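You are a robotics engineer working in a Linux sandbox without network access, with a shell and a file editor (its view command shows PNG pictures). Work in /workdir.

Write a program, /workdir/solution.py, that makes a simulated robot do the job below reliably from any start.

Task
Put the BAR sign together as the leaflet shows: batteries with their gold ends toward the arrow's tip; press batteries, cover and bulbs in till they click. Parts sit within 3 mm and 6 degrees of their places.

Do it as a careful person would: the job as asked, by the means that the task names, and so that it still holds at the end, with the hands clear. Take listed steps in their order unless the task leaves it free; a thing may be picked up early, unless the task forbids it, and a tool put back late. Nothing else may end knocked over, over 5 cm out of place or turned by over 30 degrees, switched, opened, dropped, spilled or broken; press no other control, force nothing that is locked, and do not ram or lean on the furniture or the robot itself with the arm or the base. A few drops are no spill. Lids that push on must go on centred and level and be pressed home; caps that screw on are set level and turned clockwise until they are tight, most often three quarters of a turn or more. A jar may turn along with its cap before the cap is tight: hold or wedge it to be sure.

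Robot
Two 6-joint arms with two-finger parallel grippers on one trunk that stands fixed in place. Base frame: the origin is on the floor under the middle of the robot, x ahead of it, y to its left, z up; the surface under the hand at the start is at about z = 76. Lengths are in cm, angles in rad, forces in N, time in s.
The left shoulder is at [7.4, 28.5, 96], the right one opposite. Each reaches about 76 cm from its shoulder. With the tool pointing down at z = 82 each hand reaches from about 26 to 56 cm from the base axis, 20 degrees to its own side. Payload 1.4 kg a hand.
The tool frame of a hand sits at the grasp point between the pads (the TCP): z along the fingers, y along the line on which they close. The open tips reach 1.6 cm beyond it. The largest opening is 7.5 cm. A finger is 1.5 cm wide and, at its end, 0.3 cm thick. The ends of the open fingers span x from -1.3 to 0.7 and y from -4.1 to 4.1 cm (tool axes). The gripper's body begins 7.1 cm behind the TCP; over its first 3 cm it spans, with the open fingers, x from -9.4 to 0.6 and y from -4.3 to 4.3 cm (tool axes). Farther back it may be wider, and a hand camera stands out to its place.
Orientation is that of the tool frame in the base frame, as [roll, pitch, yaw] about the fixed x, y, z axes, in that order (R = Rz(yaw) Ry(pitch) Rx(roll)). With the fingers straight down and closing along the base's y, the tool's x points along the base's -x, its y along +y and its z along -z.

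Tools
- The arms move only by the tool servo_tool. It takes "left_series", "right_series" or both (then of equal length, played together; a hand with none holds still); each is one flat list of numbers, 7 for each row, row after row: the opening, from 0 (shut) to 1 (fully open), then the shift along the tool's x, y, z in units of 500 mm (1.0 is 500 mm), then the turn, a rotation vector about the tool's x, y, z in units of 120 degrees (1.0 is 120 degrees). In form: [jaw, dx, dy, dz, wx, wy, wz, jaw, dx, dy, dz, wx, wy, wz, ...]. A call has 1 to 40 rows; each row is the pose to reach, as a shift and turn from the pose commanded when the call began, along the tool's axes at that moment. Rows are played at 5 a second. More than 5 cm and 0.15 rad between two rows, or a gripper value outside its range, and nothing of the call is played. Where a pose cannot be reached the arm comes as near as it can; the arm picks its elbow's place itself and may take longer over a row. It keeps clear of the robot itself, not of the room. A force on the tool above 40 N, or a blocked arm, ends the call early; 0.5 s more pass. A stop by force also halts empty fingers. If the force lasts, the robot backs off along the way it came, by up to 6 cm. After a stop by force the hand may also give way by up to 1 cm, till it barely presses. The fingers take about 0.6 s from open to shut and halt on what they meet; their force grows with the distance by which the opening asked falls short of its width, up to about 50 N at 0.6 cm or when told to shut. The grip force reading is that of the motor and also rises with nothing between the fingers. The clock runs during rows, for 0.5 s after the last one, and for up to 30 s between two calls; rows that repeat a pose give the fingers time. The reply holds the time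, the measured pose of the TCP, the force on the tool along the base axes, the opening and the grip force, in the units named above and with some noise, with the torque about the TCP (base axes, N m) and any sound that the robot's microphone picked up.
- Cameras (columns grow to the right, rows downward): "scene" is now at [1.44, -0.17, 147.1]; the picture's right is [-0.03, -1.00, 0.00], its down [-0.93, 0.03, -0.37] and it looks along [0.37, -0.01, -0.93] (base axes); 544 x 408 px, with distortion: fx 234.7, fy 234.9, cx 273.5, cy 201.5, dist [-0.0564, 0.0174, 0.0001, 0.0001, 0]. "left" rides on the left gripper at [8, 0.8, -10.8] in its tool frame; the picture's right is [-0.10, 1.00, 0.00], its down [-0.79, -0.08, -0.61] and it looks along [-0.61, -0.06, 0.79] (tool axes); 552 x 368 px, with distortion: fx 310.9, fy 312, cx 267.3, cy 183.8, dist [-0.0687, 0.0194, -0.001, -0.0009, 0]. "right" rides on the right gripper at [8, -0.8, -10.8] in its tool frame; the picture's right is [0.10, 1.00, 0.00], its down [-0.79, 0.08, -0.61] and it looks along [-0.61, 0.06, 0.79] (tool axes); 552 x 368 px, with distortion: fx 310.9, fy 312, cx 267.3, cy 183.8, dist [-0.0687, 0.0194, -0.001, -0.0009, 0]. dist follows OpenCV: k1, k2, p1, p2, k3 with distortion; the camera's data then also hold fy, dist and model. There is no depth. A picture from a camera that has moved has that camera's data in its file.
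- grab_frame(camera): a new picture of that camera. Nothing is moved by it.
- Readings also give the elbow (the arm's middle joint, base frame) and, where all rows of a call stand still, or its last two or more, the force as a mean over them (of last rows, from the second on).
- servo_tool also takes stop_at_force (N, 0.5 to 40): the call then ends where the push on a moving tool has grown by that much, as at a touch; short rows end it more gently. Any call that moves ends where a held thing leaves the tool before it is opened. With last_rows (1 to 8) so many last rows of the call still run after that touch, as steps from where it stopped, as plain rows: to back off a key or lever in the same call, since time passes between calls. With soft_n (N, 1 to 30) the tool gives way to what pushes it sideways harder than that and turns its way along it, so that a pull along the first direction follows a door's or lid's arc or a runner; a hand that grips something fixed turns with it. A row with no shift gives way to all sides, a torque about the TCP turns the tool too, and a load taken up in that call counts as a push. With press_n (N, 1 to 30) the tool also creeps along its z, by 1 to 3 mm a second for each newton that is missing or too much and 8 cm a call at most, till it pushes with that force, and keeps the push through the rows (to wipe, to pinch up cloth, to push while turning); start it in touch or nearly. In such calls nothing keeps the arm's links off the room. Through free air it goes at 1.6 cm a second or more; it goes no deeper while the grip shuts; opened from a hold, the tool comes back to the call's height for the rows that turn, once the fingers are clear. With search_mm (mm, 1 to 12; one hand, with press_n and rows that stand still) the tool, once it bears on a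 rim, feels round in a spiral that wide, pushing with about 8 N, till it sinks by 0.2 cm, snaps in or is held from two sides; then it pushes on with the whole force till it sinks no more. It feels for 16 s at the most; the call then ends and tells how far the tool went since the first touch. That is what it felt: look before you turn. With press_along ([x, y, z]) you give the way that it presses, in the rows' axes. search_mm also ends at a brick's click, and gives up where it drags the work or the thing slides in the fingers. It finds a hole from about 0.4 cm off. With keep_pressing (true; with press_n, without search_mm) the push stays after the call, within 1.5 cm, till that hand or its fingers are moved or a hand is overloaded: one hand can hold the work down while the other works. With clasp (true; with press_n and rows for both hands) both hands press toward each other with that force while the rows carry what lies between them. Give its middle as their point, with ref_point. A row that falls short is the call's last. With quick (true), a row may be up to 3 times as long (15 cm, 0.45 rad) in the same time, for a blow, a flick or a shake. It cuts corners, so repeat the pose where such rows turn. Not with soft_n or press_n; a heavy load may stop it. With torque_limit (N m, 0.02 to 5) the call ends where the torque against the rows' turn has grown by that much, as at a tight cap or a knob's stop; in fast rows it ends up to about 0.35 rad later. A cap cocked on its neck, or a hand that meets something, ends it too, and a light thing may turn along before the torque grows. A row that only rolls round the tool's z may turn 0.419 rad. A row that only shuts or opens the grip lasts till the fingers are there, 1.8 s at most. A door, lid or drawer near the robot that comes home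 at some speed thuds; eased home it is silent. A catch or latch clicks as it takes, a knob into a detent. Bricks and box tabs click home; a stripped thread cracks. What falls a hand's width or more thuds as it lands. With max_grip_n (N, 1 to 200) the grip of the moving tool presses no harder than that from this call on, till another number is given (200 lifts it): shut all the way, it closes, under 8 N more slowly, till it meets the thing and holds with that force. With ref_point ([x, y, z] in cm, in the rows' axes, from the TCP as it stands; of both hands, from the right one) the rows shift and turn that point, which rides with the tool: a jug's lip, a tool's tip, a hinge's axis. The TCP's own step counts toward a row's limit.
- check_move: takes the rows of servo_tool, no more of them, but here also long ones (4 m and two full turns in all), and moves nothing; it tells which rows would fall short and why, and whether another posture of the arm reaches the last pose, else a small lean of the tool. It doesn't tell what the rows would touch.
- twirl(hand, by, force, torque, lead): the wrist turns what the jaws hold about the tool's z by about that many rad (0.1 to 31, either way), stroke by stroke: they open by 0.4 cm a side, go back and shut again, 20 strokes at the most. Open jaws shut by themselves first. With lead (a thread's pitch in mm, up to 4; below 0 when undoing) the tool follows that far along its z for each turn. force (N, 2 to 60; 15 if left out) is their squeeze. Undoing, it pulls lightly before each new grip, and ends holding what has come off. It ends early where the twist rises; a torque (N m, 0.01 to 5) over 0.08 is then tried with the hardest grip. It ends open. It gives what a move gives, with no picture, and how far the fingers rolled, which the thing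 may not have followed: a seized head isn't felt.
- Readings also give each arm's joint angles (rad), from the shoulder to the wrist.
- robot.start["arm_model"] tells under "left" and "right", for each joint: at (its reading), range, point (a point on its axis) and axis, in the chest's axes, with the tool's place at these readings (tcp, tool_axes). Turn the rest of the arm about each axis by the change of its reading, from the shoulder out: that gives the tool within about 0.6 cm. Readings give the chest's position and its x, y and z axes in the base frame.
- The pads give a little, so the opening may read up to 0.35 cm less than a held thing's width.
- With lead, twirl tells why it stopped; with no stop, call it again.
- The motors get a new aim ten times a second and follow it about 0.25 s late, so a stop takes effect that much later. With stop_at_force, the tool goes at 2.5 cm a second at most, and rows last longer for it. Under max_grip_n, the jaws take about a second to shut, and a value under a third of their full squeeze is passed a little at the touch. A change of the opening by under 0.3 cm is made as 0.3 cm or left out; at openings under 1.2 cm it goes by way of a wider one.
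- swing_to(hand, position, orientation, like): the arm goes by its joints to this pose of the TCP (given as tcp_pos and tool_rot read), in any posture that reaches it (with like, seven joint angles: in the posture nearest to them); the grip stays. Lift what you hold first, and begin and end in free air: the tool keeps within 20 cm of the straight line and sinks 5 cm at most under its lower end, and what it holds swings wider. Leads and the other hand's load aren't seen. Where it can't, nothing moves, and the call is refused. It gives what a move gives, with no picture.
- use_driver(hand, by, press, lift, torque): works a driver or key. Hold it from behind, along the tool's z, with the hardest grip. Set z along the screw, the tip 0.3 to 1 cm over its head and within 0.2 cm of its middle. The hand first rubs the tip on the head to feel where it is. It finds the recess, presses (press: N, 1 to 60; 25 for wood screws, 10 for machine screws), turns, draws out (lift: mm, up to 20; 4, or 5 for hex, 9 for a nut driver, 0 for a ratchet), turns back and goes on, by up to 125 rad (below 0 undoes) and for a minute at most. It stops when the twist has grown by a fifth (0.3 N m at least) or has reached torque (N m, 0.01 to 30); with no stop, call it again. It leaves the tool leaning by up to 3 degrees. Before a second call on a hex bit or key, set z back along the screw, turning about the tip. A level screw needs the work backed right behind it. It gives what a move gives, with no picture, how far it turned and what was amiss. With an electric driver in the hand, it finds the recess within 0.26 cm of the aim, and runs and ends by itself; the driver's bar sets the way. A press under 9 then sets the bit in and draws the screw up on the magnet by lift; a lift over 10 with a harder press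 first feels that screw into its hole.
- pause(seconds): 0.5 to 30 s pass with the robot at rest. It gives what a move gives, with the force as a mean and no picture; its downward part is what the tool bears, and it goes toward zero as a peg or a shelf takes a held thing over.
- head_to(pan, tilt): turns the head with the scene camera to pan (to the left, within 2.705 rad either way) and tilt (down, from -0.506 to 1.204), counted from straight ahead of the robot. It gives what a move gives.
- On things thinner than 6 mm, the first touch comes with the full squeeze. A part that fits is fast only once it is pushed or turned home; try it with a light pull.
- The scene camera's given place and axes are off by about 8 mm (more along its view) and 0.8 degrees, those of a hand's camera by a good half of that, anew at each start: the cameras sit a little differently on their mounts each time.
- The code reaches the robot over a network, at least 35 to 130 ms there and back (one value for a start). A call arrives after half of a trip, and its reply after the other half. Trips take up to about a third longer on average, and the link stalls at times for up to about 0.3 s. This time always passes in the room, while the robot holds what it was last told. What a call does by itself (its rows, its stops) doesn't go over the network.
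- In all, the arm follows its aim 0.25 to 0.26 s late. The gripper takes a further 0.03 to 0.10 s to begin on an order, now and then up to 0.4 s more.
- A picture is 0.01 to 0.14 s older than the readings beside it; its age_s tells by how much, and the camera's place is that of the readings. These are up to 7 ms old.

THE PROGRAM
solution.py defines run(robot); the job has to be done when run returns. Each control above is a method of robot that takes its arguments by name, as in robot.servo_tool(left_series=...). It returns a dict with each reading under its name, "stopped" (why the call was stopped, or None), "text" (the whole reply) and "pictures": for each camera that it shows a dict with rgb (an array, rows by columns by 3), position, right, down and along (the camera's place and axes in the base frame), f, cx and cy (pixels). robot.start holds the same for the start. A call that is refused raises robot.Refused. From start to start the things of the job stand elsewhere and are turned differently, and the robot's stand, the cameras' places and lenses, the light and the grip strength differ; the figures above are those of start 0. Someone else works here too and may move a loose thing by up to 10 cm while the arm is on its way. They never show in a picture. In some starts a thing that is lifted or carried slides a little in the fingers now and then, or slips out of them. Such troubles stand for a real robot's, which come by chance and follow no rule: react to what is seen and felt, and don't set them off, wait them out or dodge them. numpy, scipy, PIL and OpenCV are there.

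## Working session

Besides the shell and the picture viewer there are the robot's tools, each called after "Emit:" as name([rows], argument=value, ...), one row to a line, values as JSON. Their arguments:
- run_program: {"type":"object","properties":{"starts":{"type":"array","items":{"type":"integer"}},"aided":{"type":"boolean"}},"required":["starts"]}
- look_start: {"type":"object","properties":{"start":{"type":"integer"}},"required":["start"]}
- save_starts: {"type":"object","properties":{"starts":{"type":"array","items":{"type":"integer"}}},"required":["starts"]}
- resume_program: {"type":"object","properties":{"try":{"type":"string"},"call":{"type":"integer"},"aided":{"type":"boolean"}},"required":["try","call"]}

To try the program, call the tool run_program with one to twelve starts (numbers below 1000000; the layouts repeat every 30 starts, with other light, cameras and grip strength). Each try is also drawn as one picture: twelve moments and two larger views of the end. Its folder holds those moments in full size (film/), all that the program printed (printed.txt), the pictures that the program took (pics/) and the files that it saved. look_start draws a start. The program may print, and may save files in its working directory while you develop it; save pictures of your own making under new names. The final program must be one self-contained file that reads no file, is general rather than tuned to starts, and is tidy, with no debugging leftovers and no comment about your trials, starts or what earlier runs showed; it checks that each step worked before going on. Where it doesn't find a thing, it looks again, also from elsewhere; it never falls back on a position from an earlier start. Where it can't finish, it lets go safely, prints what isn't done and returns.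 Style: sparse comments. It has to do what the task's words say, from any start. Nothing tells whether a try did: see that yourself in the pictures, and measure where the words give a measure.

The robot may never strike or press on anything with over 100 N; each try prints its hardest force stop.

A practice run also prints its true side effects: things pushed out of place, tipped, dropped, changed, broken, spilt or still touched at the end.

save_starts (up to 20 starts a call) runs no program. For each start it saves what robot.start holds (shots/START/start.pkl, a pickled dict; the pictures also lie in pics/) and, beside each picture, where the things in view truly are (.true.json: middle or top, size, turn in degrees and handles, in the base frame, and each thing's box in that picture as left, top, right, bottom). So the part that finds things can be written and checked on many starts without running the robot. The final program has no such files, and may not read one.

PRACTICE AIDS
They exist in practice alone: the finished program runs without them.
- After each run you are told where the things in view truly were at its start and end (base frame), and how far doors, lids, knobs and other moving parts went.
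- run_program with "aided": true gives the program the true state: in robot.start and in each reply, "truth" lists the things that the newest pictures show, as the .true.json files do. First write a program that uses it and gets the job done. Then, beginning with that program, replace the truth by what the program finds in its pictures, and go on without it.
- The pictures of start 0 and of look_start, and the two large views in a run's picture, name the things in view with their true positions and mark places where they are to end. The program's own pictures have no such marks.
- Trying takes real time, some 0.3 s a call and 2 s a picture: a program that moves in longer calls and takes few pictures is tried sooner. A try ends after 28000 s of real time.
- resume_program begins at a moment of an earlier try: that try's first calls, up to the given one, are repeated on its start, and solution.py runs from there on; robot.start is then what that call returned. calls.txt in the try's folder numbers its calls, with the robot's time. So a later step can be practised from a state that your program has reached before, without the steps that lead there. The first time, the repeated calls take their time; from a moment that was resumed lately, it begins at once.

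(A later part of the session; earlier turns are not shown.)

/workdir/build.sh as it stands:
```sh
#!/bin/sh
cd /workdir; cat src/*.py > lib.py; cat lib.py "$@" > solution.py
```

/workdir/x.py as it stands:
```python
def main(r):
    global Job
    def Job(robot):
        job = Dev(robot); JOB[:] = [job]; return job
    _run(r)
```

```bash
cd /workdir && cat src/d_kit.py src/c_hand.py
```

```text
# ---------------------------------------------------------------- the kit
# The sign's frame: x toward the arrow's tip, y toward the letters' tops, z up from the board.

TABLE, BOARD_HEIGHT, TRAY_TOP = 76.0, 1.2, 1.8
FACE, RIM, FRAME_TOP, SOCKET_TOP, HOLDER_TOP = 1.9, 2.69, 2.456, 3.135, 3.28
OUTLINE = np.array([(-17.6, -7.08), (7.7, -7.08), (7.7, -11.02), (18.12, 0), (7.7, 11.02), (7.7, 7.08), (-17.6, 7.08)])
HOLDER, SLOTS = -13.27, (1.49, -1.49)
FRAMES = {'B': -5.8, 'A': -0.41, 'R': 4.99}
SOCKETS = {'white': [(0, 5), (10.2, 0), (0, -5)], 'yellow': [(9.6, 6), (-8.5, 5), (15, 0), (9.6, -6), (-8.5, -5)]}
ALL_SOCKETS = SOCKETS['white'] + SOCKETS['yellow']
SEATS = [('battery', pose((HOLDER, v, 2.78))) for v in SLOTS] + [('cover', pose((HOLDER, 0, FACE + 1.04)))]
SEATS += [('tile ' + letter, pose((u, 0, FACE + 0.86))) for letter, u in FRAMES.items()]
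SEATS += [(colour + ' bulb', pose((u, v, SOCKET_TOP + 1.77))) for colour in SOCKETS for u, v in SOCKETS[colour]]
FACES = [pose(R=rot(quarters * np.pi / 2)) for quarters in (0 * X, 2 * X, X, -X, Y, -Y)]
LETTERS = {
    'B': [[(-1.16, 0.12), (0.32, 0.12), (0.72, 0.34), (0.91, 0.78), (0.91, 1.16), (0.72, 1.6), (0.32, 1.8), (-1.16, 1.8),
           (-1.16, -1.8), (0.42, -1.8), (0.93, -1.55), (1.15, -1.12), (1.15, -0.58), (0.93, -0.15), (0.32, 0.12)]],
    'A': [[(-1.26, -1.81), (0, 1.81), (1.26, -1.81)], [(-0.86, -0.71), (0.86, -0.71)]],
    'R': [[(-1.15, -1.84), (-1.15, 1.8), (0.41, 1.8), (0.88, 1.57), (1.1, 1.11), (1.1, 0.61), (0.88, 0.17), (0.41, -0.08),
           (-1.15, -0.08)], [(0.05, -0.08), (1.15, -1.84)]],
}


def grid(*values):
    return np.array(list(itertools.product(*values)), float)


def outline(vertices, spacing):
    """Points round a polygon, and their outward directions."""
    _, P, _, out = zip(*loop('', vertices, 1, spacing))
    return np.vstack(P), np.vstack(out)


def tube(axis, heights, radius, n=8):
    """Points on a cylinder, and their normals."""
    out = np.array([rot(axis * angle) @ Y for angle in np.arange(n) * 2 * np.pi / n])
    return np.vstack([h * axis + radius * out for h in heights]), np.tile(out, (len(heights), 1))


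def box_marks(colour, half):
    sides, rim = [], []
    for k, a, t in itertools.product(range(3), (-1, 1), (-0.8, 0, 0.8)):
        along, first, second = np.roll(np.eye(3), -k, 0) * [[1], [a], [1]]
        sides += [((along * t + first + second * u) * half, first) for u in (-0.8, 0, 0.8)]
        for b, angle in itertools.product((-1, 1), (0.3, 0.785, 1.27)):
            rim.append(((along * t + first + b * second) * half, first * np.cos(angle) + b * second * np.sin(angle)))
    return [Mark('on', colour, *zip(*sides)), Mark('around', colour, *zip(*rim))]


class Board:
    """The green mat with the bulbs' tray. Its origin is the middle of its top."""
    pose, half = None, np.array([38.5, 15.0, BOARD_HEIGHT / 2])
    tray = block((14, -13.6, 0), (36, -3.8, TRAY_TOP))
    screen = [tray]
    holes = grid((16, 22, 28, 34), (-11.6, -5.8), [TRAY_TOP])
    backdrop = [block((-70, 18, 4), (70, 40, 30)), block((-40, 16, -2), (26, 40, 4)), block((11.7, 16.2, -2), (27.6, 40, 13.5))]
    sign_room = block((-38.5, -14, 0), (9, 15, 6))
    solid = [block(-half * (1, 1, 2), half * (1, 1, 0)), tray]
    solid += [block(p - (0.3, 0.15, 0), p + (0.3, 0.15, 0.3)) for p in grid((-32.3, -29.3, -23.7, -20.7), (-12.6, -10.8), [0])]

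    def __init__(self):
        inside, out = outline(rectangle(0, 38.5, 15, 0), 3)
        tray = grid(np.linspace(15, 35, 6), (-12.8, -8.7, -4.6), [TRAY_TOP])
        self.marks = [Mark('on', 'green', inside - 0.9 * out, Z), Mark('off', 'green', inside + 0.9 * out, Z),
                      Mark('on', 'green', inside - 2.5 * out, Z), Mark('off', 'green', tray, Z)]

    def edges(self, eye):
        tray = placed(self.tray[0], lambda eye: box_edges('wood', self.tray[1], 0, eye, 0.6), eye)
        return loop('green', rectangle(0, 38.5, 15, 0), 1, 1.0) + tray


class Sign:
    pose, sure = None, False

    def __init__(self, parts):
        self.parts = parts
        self.fittings = [block((u - 0.9, v - 0.9, FACE), (u + 0.9, v + 0.9, SOCKET_TOP)) for u, v in ALL_SOCKETS]
        self.fittings += [block((u - 0.2, -2.6, FACE), (u + 0.2, 2.6, HOLDER_TOP)) for u in (HOLDER - 2.76, HOLDER + 2.76)]
        self.frames = [block((-8.45, v - 0.2, FACE), (7.63, v + 0.2, FRAME_TOP)) for v in (-2.94, 2.94)]
        self.frames += [block((u - 0.2, -3, FACE), (u + 0.2, 3, FRAME_TOP)) for u in (-8.24, -3.1, 2.29, 7.43)]
        for a, b in zip(OUTLINE, np.roll(OUTLINE, -1, 0)):
            wall = level(np.r_[(a + b) / 2, RIM / 2], heading(b - a))
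            self.fittings.append((wall, np.array([norm(b - a) / 2, 0.12, RIM / 2])))
        self.floors = [block((-17.6, -7.08, 0), (10, 7.08, FACE)), block((-8.45, -3.14, 0), (7.63, 3.14, FRAME_TOP)),
                       block((HOLDER - 2.96, -2.6, 0), (HOLDER + 2.96, 2.6, 2.06)),
                       (level((12.5, 0, FACE / 2), np.pi / 4), np.array([3.9, 3.9, FACE / 2]))]
        self.solid = self.fittings + self.floors
        self.solid += [block((HOLDER + u - 0.25, -2.55, 0), (HOLDER + u + 0.25, 2.55, 2.85)) for u in (-1.6, 1.6)]
        rim, out = outline(np.c_[OUTLINE, np.full(7, FACE)], 1.5)
        sockets = np.c_[ALL_SOCKETS, np.full(8, 2.6)]
        holder = grid(HOLDER + np.array([-2, 0, 2]), (-1.8, 0, 1.8), [2.3])
        self.marks = [Mark('on', 'red', rim - 1.1 * out + 0.3 * Z, Z), Mark('off', 'red', rim + 1.1 * out + 0.5 * Z, Z),
                      Mark('off', 'red', np.vstack([sockets, holder]), Z)]

    @property
    def screen(self):
        return self.fittings + [box for part in self.parts if part.fitted for box in carried(part.seat, part.screen)]

    def socket_edges(self, top, eye):
        near, steep = unit((eye - top) * (1, 1, 0)), unit(eye - top)[2]
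        edges = [arc('on red', top + (FACE - SOCKET_TOP) * Z, Z, near, 0.966)]
        if steep < 0.55:
            edges += placed(pose(top), lambda eye: drum_edges('hole', Z, FACE - SOCKET_TOP, 0, 0.966, eye, []), eye)
        for part in self.parts:
            if part.fitted and norm(part.seat[:2, 3] - top[:2]) < 1:
                return edges + placed(part.seat, part.globe, eye)
        return edges + [arc('on red', top, Z, -near, 0.966), arc('hole', top, Z, -near, 0.62, n=6)] * int(steep > 0.3)

    def edges(self, eye):
        slabs = {part.name: part for part in self.parts if part.fitted and isinstance(part, Slab)}
        edges = loop('bright', rectangle(FRAMES['A'], 8.04, 3.14, FRAME_TOP))
        for letter, u in FRAMES.items():
            edges += [] if 'tile ' + letter in slabs else loop('bright', rectangle(u, 2.235, 2.736, FRAME_TOP), -1)
        for s in () if 'cover' in slabs else (-1, 1):
            z = FACE if s * eye[1] > 2.59 else 2.06
            edges.append(line('on red', (HOLDER - 2.5, s * 2.59, z), (HOLDER + 2.5, s * 2.59, z), s * Y))
            z = FACE if s * (eye[0] - HOLDER) > 2.96 else HOLDER_TOP
            edges.append(line('on red', (HOLDER + s * 2.96, -2.5, z), (HOLDER + s * 2.96, 2.5, z), s * X))
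        for part in slabs.values():
            edges += trimmed(placed(part.seat, part.edges, eye), lambda P: P[:, 2] > FRAME_TOP + 0.15)
        edges = trimmed(edges, lambda P: unit(eye - P)[:, 2] > 0.3) + loop('ridge', np.c_[OUTLINE, np.full(7, RIM)])
        return edges + [edge for u, v in ALL_SOCKETS for edge in self.socket_edges(np.array([u, v, SOCKET_TOP]), eye)]


class Part:
    """A loose part.

    rests are the ways it can lie on a surface, stances those in which it is set down, and twins the turns that
    leave it looking the same. entry is its height above the seat where it may first touch; below caught it is in.
    holds are tool poses in the part's frame, each with the width that it spans and a cost; skewed ones are good
    enough only for fetching it. rolls are turns that the closing fingers may give it. A lost part may lie any
    way up; mirages are the places where the last searches for it went in vain.
    """
    pose, seat, axis, sure, lost, mirages, clicks, tips = None, None, None, False, False, (), True, True
    twins, skewed, faces, rolls, leans, homes = [np.eye(4)], [], [], [], [0], np.zeros((0, 4, 4))
    room, relay, blur = 1.6, 5.0, 0.06
    spread, play = (0.1, 0.1, 0.15, 0.4, 0.4, 0.3), np.array([0.04, 0.1, 0.06, 0.22, 0.15, 0.22])

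    @property
    def fitted(self):
        return self.seat is not None

    @property
    def fallen(self):
        return self.pose is not None and slant(self.pose) > 0.8

    @property
    def ready(self):
        """Whether it can go straight to its seat; a slab has first to be seen face up."""
        return self.axis is not None or not self.fallen

    @property
    def solid(self):
        return [(np.eye(4), self.half)]

    @property
    def screen(self):
        return [(np.eye(4), self.half)] if self.fitted else [(B, half + 0.16) for B, half in self.solid]

    @property
    def rests(self):
        return self.lying(FACES[:1])

    @property
    def stances(self):
        return self.rests

    @property
    def hull(self):
        return np.vstack([apply(B, grid(*[np.linspace(-1, 1, 3 + 2 * (h > 2)) for h in half[:2]], (-1, 1)) * half)
                          for B, half in self.solid])

    def lying(self, faces):
        return [level(-Z * apply(face, self.hull)[:, 2].min(), yaw) @ face for face in faces for yaw in np.arange(16) * np.pi / 8]

    def tidy(self, T):
        """Of the poses that look the same, the most upright."""
        return T

    def sided(self, pic, T, before):
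        """The fitted pose, turned over if the picture's shading shows what its outline cannot."""
        return T

    def pinched(self, grip):
        """What closing fingers make of the part's pose in the tool's frame: they centre it and square it up."""
        square = min((s * grip[:3, k] for k in self.faces for s in (-1, 1)), key=lambda axis: -axis[1], default=Y)
        return pose(grip[:3, 3] * (1, 0, 1), rot(np.cross(square, Y)) @ grip[:3, :3])

    def unspun(self, T, before):
        """The pose without any spin about a round part's own axis since before, for no picture shows that."""
        if self.axis is None:
            return T
        old, new = before[:3, self.axis], T[:3, self.axis]
        return pose(T[:3, 3], rot(unit(np.cross(old, new)) * np.arccos(np.clip(old @ new, -1, 1))) @ before[:3, :3])

    @staticmethod
    def awkwardness(turns):
        return np.array([25 * (1 - T[2, 2]) for T in turns])


class Slab(Part):
    faces, leans = [0, 1, 2], np.array([0, -12, 12, -24, 24]) * DEG

    def __init__(self):
        self.holds = self.pinches([0], range(0, 71, 5))
        self.twisted = self.pinches([-30, -20, -15, -10, -5, 5, 10, 15, 20, 30], range(20, 71, 5))

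    @property
    def rests(self):
        return self.lying(FACES if self.lost else FACES[:1])

    @property
    def stances(self):
        """One that lies face down is first stood on its edge, and from there laid face up."""
        return self.lying(FACES) if self.fallen else self.rests[:16 // len(self.twins)]

    @property
    def skewed(self):
        if not self.fallen:
            return self.twisted
        face = max(FACES, key=lambda face: face[2] @ self.pose[2])
        return self.pinches([-20, -10, 0, 10, 20], range(0, 71, 5), face)

    def pinches(self, twists, tilts, face=FACES[0]):
        """Holds from each side, with the fingertips short of the middle by slide and above the bottom by foot."""
        holds, half = [], np.abs(face[:3, :3]) @ self.half
        sides = 4 // len(self.twins) if face is FACES[0] else 4
        feet = np.array([0.55, 0.85, 1.15]) + max(2 * half[2] - 3, 0)
        for side, twist, tilt, foot in itertools.product(range(sides), twists, tilts, feet):
            length, width, height = half[[side % 2, 1 - side % 2, 2]]
            turn, skew = hand_turn(0, tilt * DEG), abs(np.tan(twist * DEG))
            for slide in np.unique(np.minimum([0, 0.8, 1.6, length] if not twist else [0, length], length - 0.6 - width * skew)):
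                ahead = max(0.75, 1.5 - tilt / 45)
                behind = min(0.5 + (2 * height - foot) * np.tan(tilt * DEG), length - slide - width * skew)
                span = 2 * width / np.cos(twist * DEG) + skew * (ahead + behind)
                across = np.tan(twist * DEG) * (behind - ahead) / 2
                hand = pose((-turn[0] @ (0.1, 0, 1.0), across, foot - height - turn[2] @ (0.74, 0, TIP)), turn)
                cost = 0.5 * slide ** 2 + (foot / height) ** 3 + (tilt / 45) ** 2 + (twist / 11) ** 2
                cost += 8 * np.exp((span - FULL) / 0.3)
                if span < FULL - 0.45:
                    hand = level((0, 0, 0), side * np.pi / 2) @ level(-slide * X, twist * DEG) @ hand
                    holds.append((inv(face) @ hand, span, cost))
        return holds


class Battery(Part):
    """Its x axis points to the gold end."""
    name, colour, half, axis = 'battery', 'blue', np.array([2.5, 0.715, 0.715]), 0
    entry, caught = 1.25, 0.7
    twins = [pose(R=rot(X * roll * DEG)) for roll in range(-27, 28, 3)]
    holds = [(hand_turn(way, tilt * DEG), depth) for way in (0, np.pi) for tilt in (0, 10, 20, 30) for depth in (0.35, 0.5)]
    holds = [(pose((-turn[0] @ (0.1, 0, 1.0), 0, -depth - turn[2] @ (0.74, 0, TIP)), turn),
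              1.43, 6 * (0.5 - depth) + 8 * turn[0, 2] ** 2) for turn, depth in holds]

    def __init__(self):
        rim, out = tube(X, (-2, -0.8, 0.5), 0.715, 16)
        self.marks = [Mark('on', 'blue', *tube(X, (-2.1, -1.3, -0.4, 0.5), 0.6)), Mark('around', 'blue', rim, out),
                      Mark('off', 'blue', [(-3.4, 0, 0), (1.6, 0, 0.5), (2, 0, 0.5)], Z, 0.5),
                      Mark('on', 'gold', *tube(X, (1.4, 1.9), 0.5), 0.4)]

    def edges(self, eye):
        band = arc('blue', 0.96 * X, X, unit(eye * (0, 1, 1)), 0.715, 1.1)[:3] + (np.tile(X, (8, 1)),)
        return (drum_edges('blue', X, -2.5, 0.96, 0.715, eye, [-1]) + [band] +
                drum_edges('crease', X, 0.96, 2.31, 0.715, eye, [1]))

    def tidy(self, T):
        return T @ pose(R=rot(X * np.arctan2(-T[2, 1], T[2, 2])))

    def pinched(self, grip):
        return pose(grip[:3, 3] * (1, 0, 1), rot(np.cross(grip[:3, 0], grip[:3, 0] * (1, 0, 1))) @ grip[:3, :3])


class Cover(Slab):
    name, colour, half = 'cover', 'black', np.array([3.33, 2.95, 1.04])
    entry, caught = 1.4, 1.1
    twins = [np.eye(4), level((0, 0, 0), np.pi)]

    def __init__(self):
        super().__init__()
        self.marks = box_marks('black', self.half)

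    def edges(self, eye):
        return box_edges('black', self.half, 0.04, eye)

    def sided(self, pic, T, before):
        eye = (inv(T) @ pic.place)[:3, 3]
        if abs(unit(eye)[2]) < 0.25:
            return T if T[:3, 2] @ before[:3, 2] > 0 else T @ FACES[1]
        P, out = outline(rectangle(0, *self.half * (1, 1, np.sign(eye[2]))), 0.5)
        far = (out * unit(P - eye)).sum(1) > 0.1
        rim, wall = (sample(pic.rgb, pic.pixels(apply(T, (P - inset * out)[far]))).sum(-1) + 10 for inset in (0.15, 0.55))
        hollow = np.median(rim / wall) > 1.5
        return T if hollow == (eye[2] < 0) else T @ FACES[1]


class Tile(Slab):
    half, clicks = np.array([2.2, 2.7, 0.86]), False
    entry, caught = FRAME_TOP - FACE, 0.28
    solid = [block(-half, half + 0.25 * Z)]

    def __init__(self, letter, colour):
        super().__init__()
        self.name, self.colour = 'tile ' + letter, colour
        strokes = [(np.r_[a, 0.82], np.r_[b, 0.82]) for stroke in LETTERS[letter] for a, b in zip(stroke, stroke[1:])]
        spine = np.vstack([line('', a, b, Z, 0.1)[1] for a, b in strokes])
        sides = [line('', a, b, s * unit(np.cross(b - a, Z)), 0.3)[1:] for a, b in strokes for s in (-1, 1)]
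        P, along, out = (np.vstack(column) for column in zip(*sides))
        alone = norm((P + 0.5 * out)[:, None] - spine).min(1) > 0.44
        self.flanks = P[alone], along[alone], out[alone]
        top = grid(np.linspace(-1.85, 1.85, 7), np.linspace(-2.35, 2.35, 8), [0.86])
        bare = top[norm(top[:, None] - spine).min(1) > 0.55]
        plain = np.vstack([bare, -top[::2]])
        faces, rim = box_marks(colour, self.half - 0.05)
        upright = np.abs(faces.normals[:, 2]) < 0.5
        letter = spine[::4] + 0.15 * Z
        self.marks = [Mark('on', colour, plain, unit(plain * Z)), rim,
                      Pattern(letter, bare) if colour == 'teal' else Pattern(bare, letter),
                      Mark('on', colour, faces.points[upright], faces.normals[upright], 0.4)]

    def edges(self, eye):
        edges = box_edges(self.colour, self.half, 0.2, eye)
        if eye[2] > 2:
            P, along, side = self.flanks
            out = unit(np.cross(along, eye - P))
            out *= np.sign((out * side).sum(1))[:, None]
            out = np.where(out[:, 2:] < 0, side, out)
            edges.append(('bright' if self.colour == 'teal' else 'hole', P + 0.295 * out, along, out))
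        return edges


class Bulb(Part):
    """Its origin is the globe's centre; the stem points along -z."""
    COLLAR, FOOT = -1.77, -2.82
    half, axis, tips = np.array([1.25, 1.25, -FOOT]), 2, False
    entry, caught = 1.05, 0.8
    spread, relay, blur = (0.03, 0.03, 0.06, 0.4, 0.4, 0.25), 7.0, 0.12
    solid = [block((-1.1, -1.1, -1.1), (1.1, 1.1, 1.25)), block((-0.7, -0.7, FOOT), (0.7, 0.7, -1.1))]
    play = np.array([0.04, 0.06, 0.06, 0.24, 0.15, 0.24])
    rolls = [pose(R=rot(angle * axis)) for angle in (0.18, -0.18, 0.4, -0.4) for axis in (X, Y)]
    screen = [(np.eye(4), 1.25), block((-0.85, -0.85, FOOT), (0.85, 0.85, -1.3))]
    rests = [level(Z * -FOOT)] + [level(Z * 1.25, yaw) @ pose(R=rot(Y * 76 * DEG)) for yaw in np.arange(12) * np.pi / 6]
    twins = [level((0, 0, 0), yaw) for yaw in np.arange(24) * np.pi / 12]
    homes = np.array([pose(hole + 1.77 * Z) for hole in Board.holes])
    holds = [(pose(R=hand_turn(0, tilt * DEG)) @ pose((0.2, 0, -0.6)), 2.5, (tilt / 35) ** 2) for tilt in range(0, 56, 5)]
    sideways = [(pose(R=hand_turn(0, tilt * DEG, roll)) @ pose(-Z), 2.5, 6 + 10 * abs(roll))
                for tilt in (*range(-85, -24, 10), *range(55, 126, 10)) for roll in (-0.45, -0.22, 0, 0.22, 0.45)]

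    def __init__(self, colour):
        self.name, self.colour = colour + ' bulb', colour
        out = np.array([rot(Z * 2.4 * i) @ rot(Y * np.arccos(1 - (i + 0.5) / 40)) @ Z for i in range(80)])
        self.marks = [Mark('on', colour, 1.1 * out[:64:2], out[:64:2]), Mark('around', colour, 1.25 * out, out),
                      Mark('on', 'dark', *tube(Z, [-1.6], 0.85, 12), 0.3)]

    @property
    def skewed(self):
        return self.sideways if self.fallen else []

    @property
    def stances(self):
        """One that has fallen over may have to be laid down another way round before it can be stood up."""
        return self.rests if self.fallen else self.rests[:1]

    def globe(self, eye):
        return ball_edges('pale' if self.colour == 'white' else self.colour, 1.24 if self.fitted else 1.225, eye)

    def edges(self, eye):
        base = drum_edges('dark', Z, self.COLLAR, -1.15, 0.855, eye, [-1])
        base += drum_edges('crease', Z, self.FOOT + 0.15, self.COLLAR - 0.3, 0.57, eye, [])
        base += drum_edges('crease', Z, self.FOOT, self.COLLAR, 0.46, eye, [-1])[2:]
        return self.globe(eye) + trimmed(base, lambda P: norm(np.cross(P, unit(P - eye))) > 1.35)

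    def tidy(self, T):
        return pose(T[:3, 3]) if slant(T) < 0.15 else T @ level((0, 0, 0), heading(-Z @ T[:3, :3]))


# ---------------------------------------------------------------- the hand (tool frame)

FINGER_Z = np.array([-4.5, -3.5, -2.5, -1.5, -0.5, 0.5, 1.5])
FINGER_FRONT = [0.72, 0.74, 0.71, 0.83, 0.65, 0.73, 0.70]
FINGER_BACK = [-4.6, -3.93, -3.3, -2.67, -2.07, -1.35, -0.4]
FINGER_THICK = [2.07, 1.63, 1.26, 0.70, 0.64, 0.40, 0.24]
TIP = 1.6
FULL = 7.5
PADS = np.array([(x, 0, z) for x in (-0.3, 0.7) for z in (-1, 0, 0.8, TIP)])


def finger_edges(width):
    edges = []
    for s in (-1, 1):
        outer = np.c_[FINGER_FRONT, s * (width / 2 + np.array(FINGER_THICK)), FINGER_Z]
        inner = np.c_[FINGER_BACK, np.full(7, s * width / 2), FINGER_Z][1:]
        edges += [line('finger', a, b, s * Y, 0.25) for a, b in zip(outer, outer[1:])]
        edges += [line('finger', a, b, -s * Y, 0.35) for a, b in zip(inner, inner[1:])]
    return edges


def hand_outlines(width):
    """Convex pieces that cover the hand in its own camera's picture."""
    pieces = [np.array(list(itertools.product((-4, 0.8), (-7, 7), (-8, -6))), float)]
    sections = [(TIP, -0.32, 0.26), (0.5, -1.35, 0.44), (-1.4, -2.65, 0.8), (-4.5, -4.7, 2.15), (-6.3, -6.5, 2.9)]
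    for s, pair in itertools.product((-1, 1), zip(sections, sections[1:])):
        pieces.append(np.array([(x, s * (width / 2 + t), z) for z, back, thick in pair
                                for x in (back, 0.76) for t in (0, thick)]))
    return pieces


def hand_points(width):
    """Balls (x, y, z, radius) that cover the fingers, the gripper's body and the camera."""
    balls = []
    for z in (TIP, 1.3, 0.95, 0.55, 0.1, -0.4, -1, -1.7, -2.5, -3.4, -4.3, -5.3, -6.3):
        back = np.interp(z, [-6.3, -1.4, 0.5, TIP], [-6.5, -2.65, -1.35, -0.32])
        thick = np.interp(z, [-6.3, -4.5, -1.4, 0.5, TIP], [2.9, 2.15, 0.8, 0.44, 0.26])
        for x in np.linspace(back, 0.74, 4 if z == TIP else 2):
            balls += [(x, s * (width / 2 + t), z, 0) for s in (-1, 1) for t in (0, thick)]
    balls += itertools.product(np.linspace(-8.6, -0.2, 5), np.linspace(-3.5, 3.5, 4), [-7.9], [1.1])
    balls += itertools.product((-7.4, -1.4), (-2.5, 2.5), (-11, -15), [2.6])
    balls += [(8.5, y, -11.45, 1.75) for y in (-0.85, 0.85)] + [(6, 0, -12.5, 1.75), (3, 0, -12.5, 1.75)]
    return np.array(balls, float)


def hand_turn(azimuth, tilt, roll=0.0):
    """The tool's axes with its fingers leaning from straight down toward a compass direction."""
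    return rot(Z * azimuth) @ rot(-Y * tilt) @ DOWN @ rot(Z * roll)
```

```bash
cd /workdir && cat > tv.py <<'E'
import sys,cv2,numpy as np,glob
run=sys.argv[1]; ims=[]
for k in sys.argv[2:]:
    f=glob.glob(f'/workdir/runs/{run}/pics/{int(k):03d}_*.png')[0]
    im=cv2.imread(f)
    if 'scene' not in f: im=np.ascontiguousarray(im[::-1,::-1])
    im=cv2.resize(im,(552,368)); cv2.putText(im,k,(4,18),0,.7,(0,255,255),2); ims.append(im)
while len(ims)%3 and len(ims)>3: ims.append(ims[0]*0)
cv2.imwrite('v/a.png',np.vstack([np.hstack(ims[i:i+3]) for i in range(0,len(ims),3)]))
E
python3 tv.py 049_start25 403 405 407 409 411 413 417 419 427; head -5 runs/049_start25/calls.txt; cat runs/049_start25/pics/419_left.json; ls runs/049_start25/pics | grep png | tr '\n' ' '
```

```text
1 0.8 s grab_frame
2 0.9 s grab_frame
3 2.3 s head_to
4 6.9 s servo_tool
5 7.0 s grab_frame
{"position": [32.82, 16.27, 95.92], "right": [0.9049, 0.4257, 0.0033], "down": [0.3314, -0.7095, 0.6219], "along": [0.2671, -0.5617, -0.7831], "f": 310.9, "cx": 267.3, "cy": 183.8, "fy": 312.0, "dist": [-0.0687, 0.0194, -0.001, -0.0009, 0], "model": "radial", "age_s": 0.04}000_left.png 000_right.png 000_scene.png 001_left.png 002_right.png 006_scene.png 009_left.png 011_left.png 014_left.png 016_left.png 019_left.png 021_left.png 026_right.png 028_right.png 030_right.png 033_right.png 035_right.png 038_right.png 042_left.png 044_left.png 046_left.png 051_left.png 055_left.png 057_left.png 059_left.png 062_left.png 065_left.png 074_left.png 077_left.png 081_left.png 084_left.png 086_left.png 089_left.png 096_left.png 099_scene.png 101_right.png 104_right.png 106_right.png 108_right.png 111_right.png 115_right.png 118_right.png 124_right.png 128_left.png 130_scene.png 132_left.png 135_left.png 139_left.png 141_left.png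 144_left.png 147_left.png 155_left.png 158_right.png 161_right.png 163_right.png 165_right.png 169_right.png 172_right.png 178_right.png 182_left.png 186_left.png 188_left.png 191_left.png 194_left.png 197_left.png 200_left.png 206_left.png 209_right.png 213_right.png 216_right.png 222_right.png 226_left.png 230_left.png 232_left.png 234_left.png 238_left.png 243_left.png 247_right.png 251_right.png 253_right.png 259_right.png 263_left.png 267_left.png 269_left.png 271_left.png 274_left.png 280_left.png 283_right.png 285_right.png 290_right.png 292_right.png 298_right.png 302_left.png 306_left.png 308_left.png 310_left.png 313_left.png 321_left.png 324_right.png 326_right.png 330_right.png 332_right.png 335_right.png 338_right.png 345_right.png 347_right.png 349_right.png 354_right.png 356_right.png 362_right.png 366_left.png 371_left.png 373_left.png 375_left.png 378_left.png 381_left.png 384_left.png 387_left.png 390_left.png 394_left.png 397_left.png 403_left.png 405_scene.png 407_left.png 409_left.png 411_left.png 413_left.png 417_left.png 419_left.png 427_scene.png 428_scene.png 429_scene.png 430_scene.png 431_scene.png 432_scene.png 433_scene.png 434_scene.png 435_scene.png 436_scene.png 437_scene.png 438_scene.png 439_scene.png 440_scene.png 
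```

View /workdir/v/a.png

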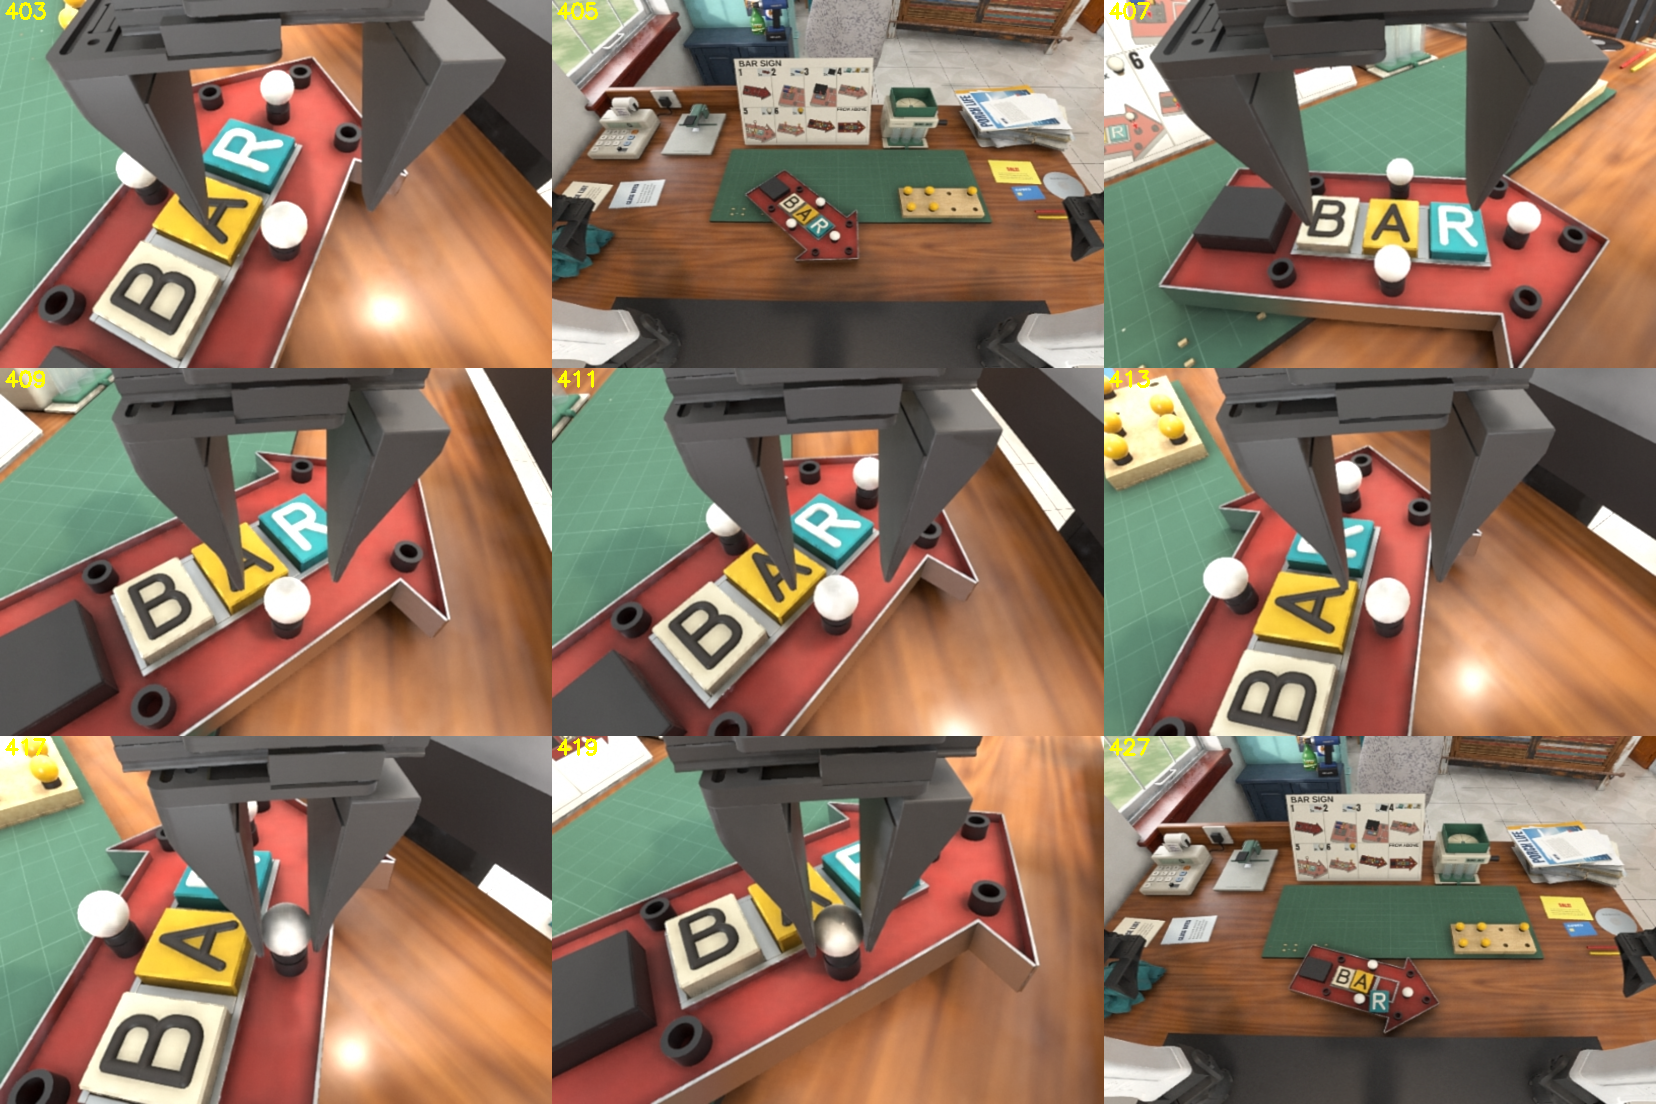

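```bash
cd /workdir && python3 tv.py 049_start25 371 373 375 378 381 384 387 390 394 397 403 405; grep -n . runs/049_start25/calls.txt | sed -n 318,362p | cut -d: -f2 | tr '\n' ';'
```

```text
318 579.4 s servo_tool;319 580.7 s servo_tool;320 582.3 s servo_tool;321 582.4 s grab_frame;322 587.9 s servo_tool;323 594.6 s servo_tool;324 594.7 s grab_frame;325 597.3 s servo_tool;326 598.3 s servo_tool;327 599.9 s servo_tool;328 601.1 s servo_tool;329 601.2 s grab_frame;330 604.7 s servo_tool;331 604.8 s grab_frame;332 606.8 s servo_tool;333 606.9 s grab_frame;334 609.2 s servo_tool;335 610.6 s servo_tool;336 610.7 s grab_frame;337 612.7 s servo_tool;338 614.5 s servo_tool;339 614.6 s grab_frame;340 616.8 s servo_tool;341 618.2 s servo_tool;342 618.3 s grab_frame;343 620.8 s servo_tool;344 622.6 s servo_tool;345 622.7 s grab_frame;346 624.3 s servo_tool;347 625.7 s servo_tool;348 625.8 s grab_frame;349 627.6 s servo_tool;350 629.4 s servo_tool;351 629.5 s grab_frame;352 631.1 s servo_tool;353 635.1 s servo_tool;354 635.2 s grab_frame;355 640.5 s servo_tool;356 642.3 s servo_tool;357 643.7 s servo_tool;358 644.9 s servo_tool;359 646.5 s servo_tool;360 646.6 s grab_frame;361 653.2 s servo_tool;362 653.3 s grab_frame;
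```

View /workdir/v/a.png

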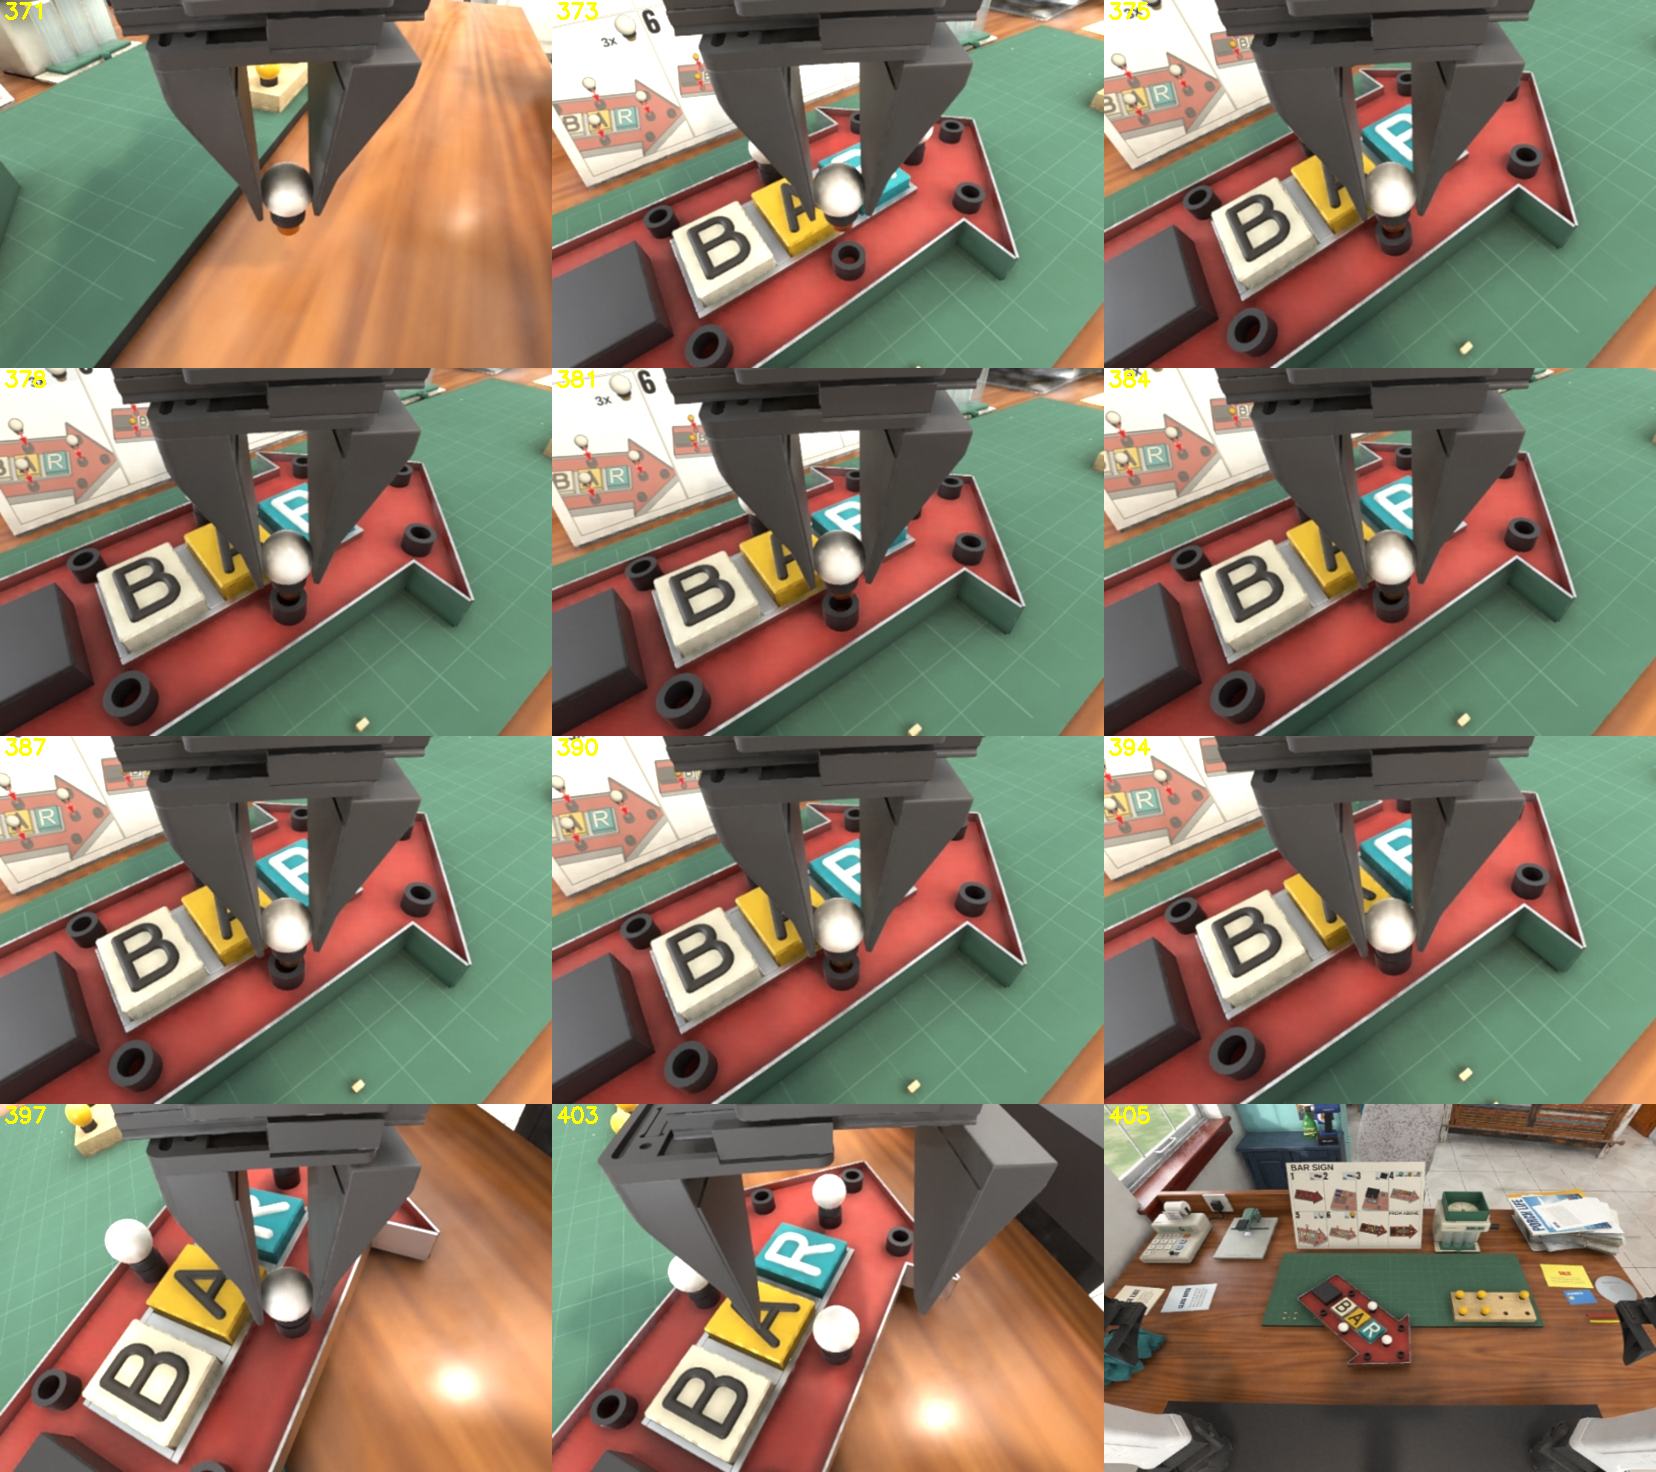

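```bash
cd /workdir && cp solution.py solution_049.py && ./build.sh dev.py x.py && for s in 24 26; do echo == $s; ls runs/049_start$s/pics | grep scene.png | tr '\n' ' '; echo; done; cat sumry.py; cat obs.py
```

```text
== 24
000_scene.png 006_scene.png 154_scene.png 208_scene.png 464_scene.png 615_scene.png 
== 26
000_scene.png 007_scene.png 095_scene.png 345_scene.png 597_scene.png 
import sys,re,glob
for d in sorted(glob.glob(f'/workdir/runs/{sys.argv[1]}*')):
    L=open(d+'/out.txt').read().split('\n'); out=[]; cur=None
    for l in L:
        m=re.match(r'(\d+) ADVANCE (.*?) \[.* t (\d+) real (\d+)',l)
        if m:
            n=m[2].replace('tile ','').replace(' bulb','')[:3]; out.append(f' {m[1]}:{n}'); last=m
        elif 'pressed False' in l: out.append('p')
        elif 'pressed True' in l: out.append('P')
        elif '  obs' in l: out.append('.')
        elif 'set down' in l: out.append('_')
        elif 'TURN' in l: out.append('<turn>')
        elif 'FREE' in l: out.append('<free>')
        elif 'seated' in l: out.append('S' if 'True' in l else 's')
        elif l.startswith('Trying again'): out.append('['+l[14:].replace('the ','')[:-1]+']')
        elif 'arm was blocked' in l or 'force' in l.lower() and 'reset' in l: out.append('!')
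        elif l.startswith(('Giving','Not done','The sign','While','Traceback')): out.append(' || '+l[:90])
    print(d.split('/')[-1],f't{last[3]} real{last[4]}:',''.join(out))
import sys,re,glob
for d in sorted(glob.glob(f'/workdir/runs/{sys.argv[1]}*')):
    out=[]
    for l in open(d+'/out.txt'):
        m=re.match(r'(\d+) ADVANCE (.*?) \[',l)
        if m: name=m[1]+':'+m[2].replace('tile ','').replace(' bulb','')[:3]; first=True
        m=re.search(r'obs \[(.*?)\] \[(.*?)\] sign (\S+) held (\S+)',l)
        if m and (len(sys.argv)<3 or re.search(sys.argv[2],name)):
            if first: out.append('\n '+name); first=False
            o=[round(float(v)*10) if i<2 else round(float(v)*10,1) for i,v in enumerate(m[1].split())]
            out.append(f" ({o[0]},{o[1]},{o[2]}){'s?'*(m[3]=='nofit')}{'h?'*(m[4]=='nofit')}")
        m=re.search(r'F \[(.*?)\].*snap',l)
        if m and (len(sys.argv)<3 or re.search(sys.argv[2],name)): out.append(f' snap{float(m[1].split()[2]):.0f}')
    print(d.split('/')[-1],''.join(out))
```

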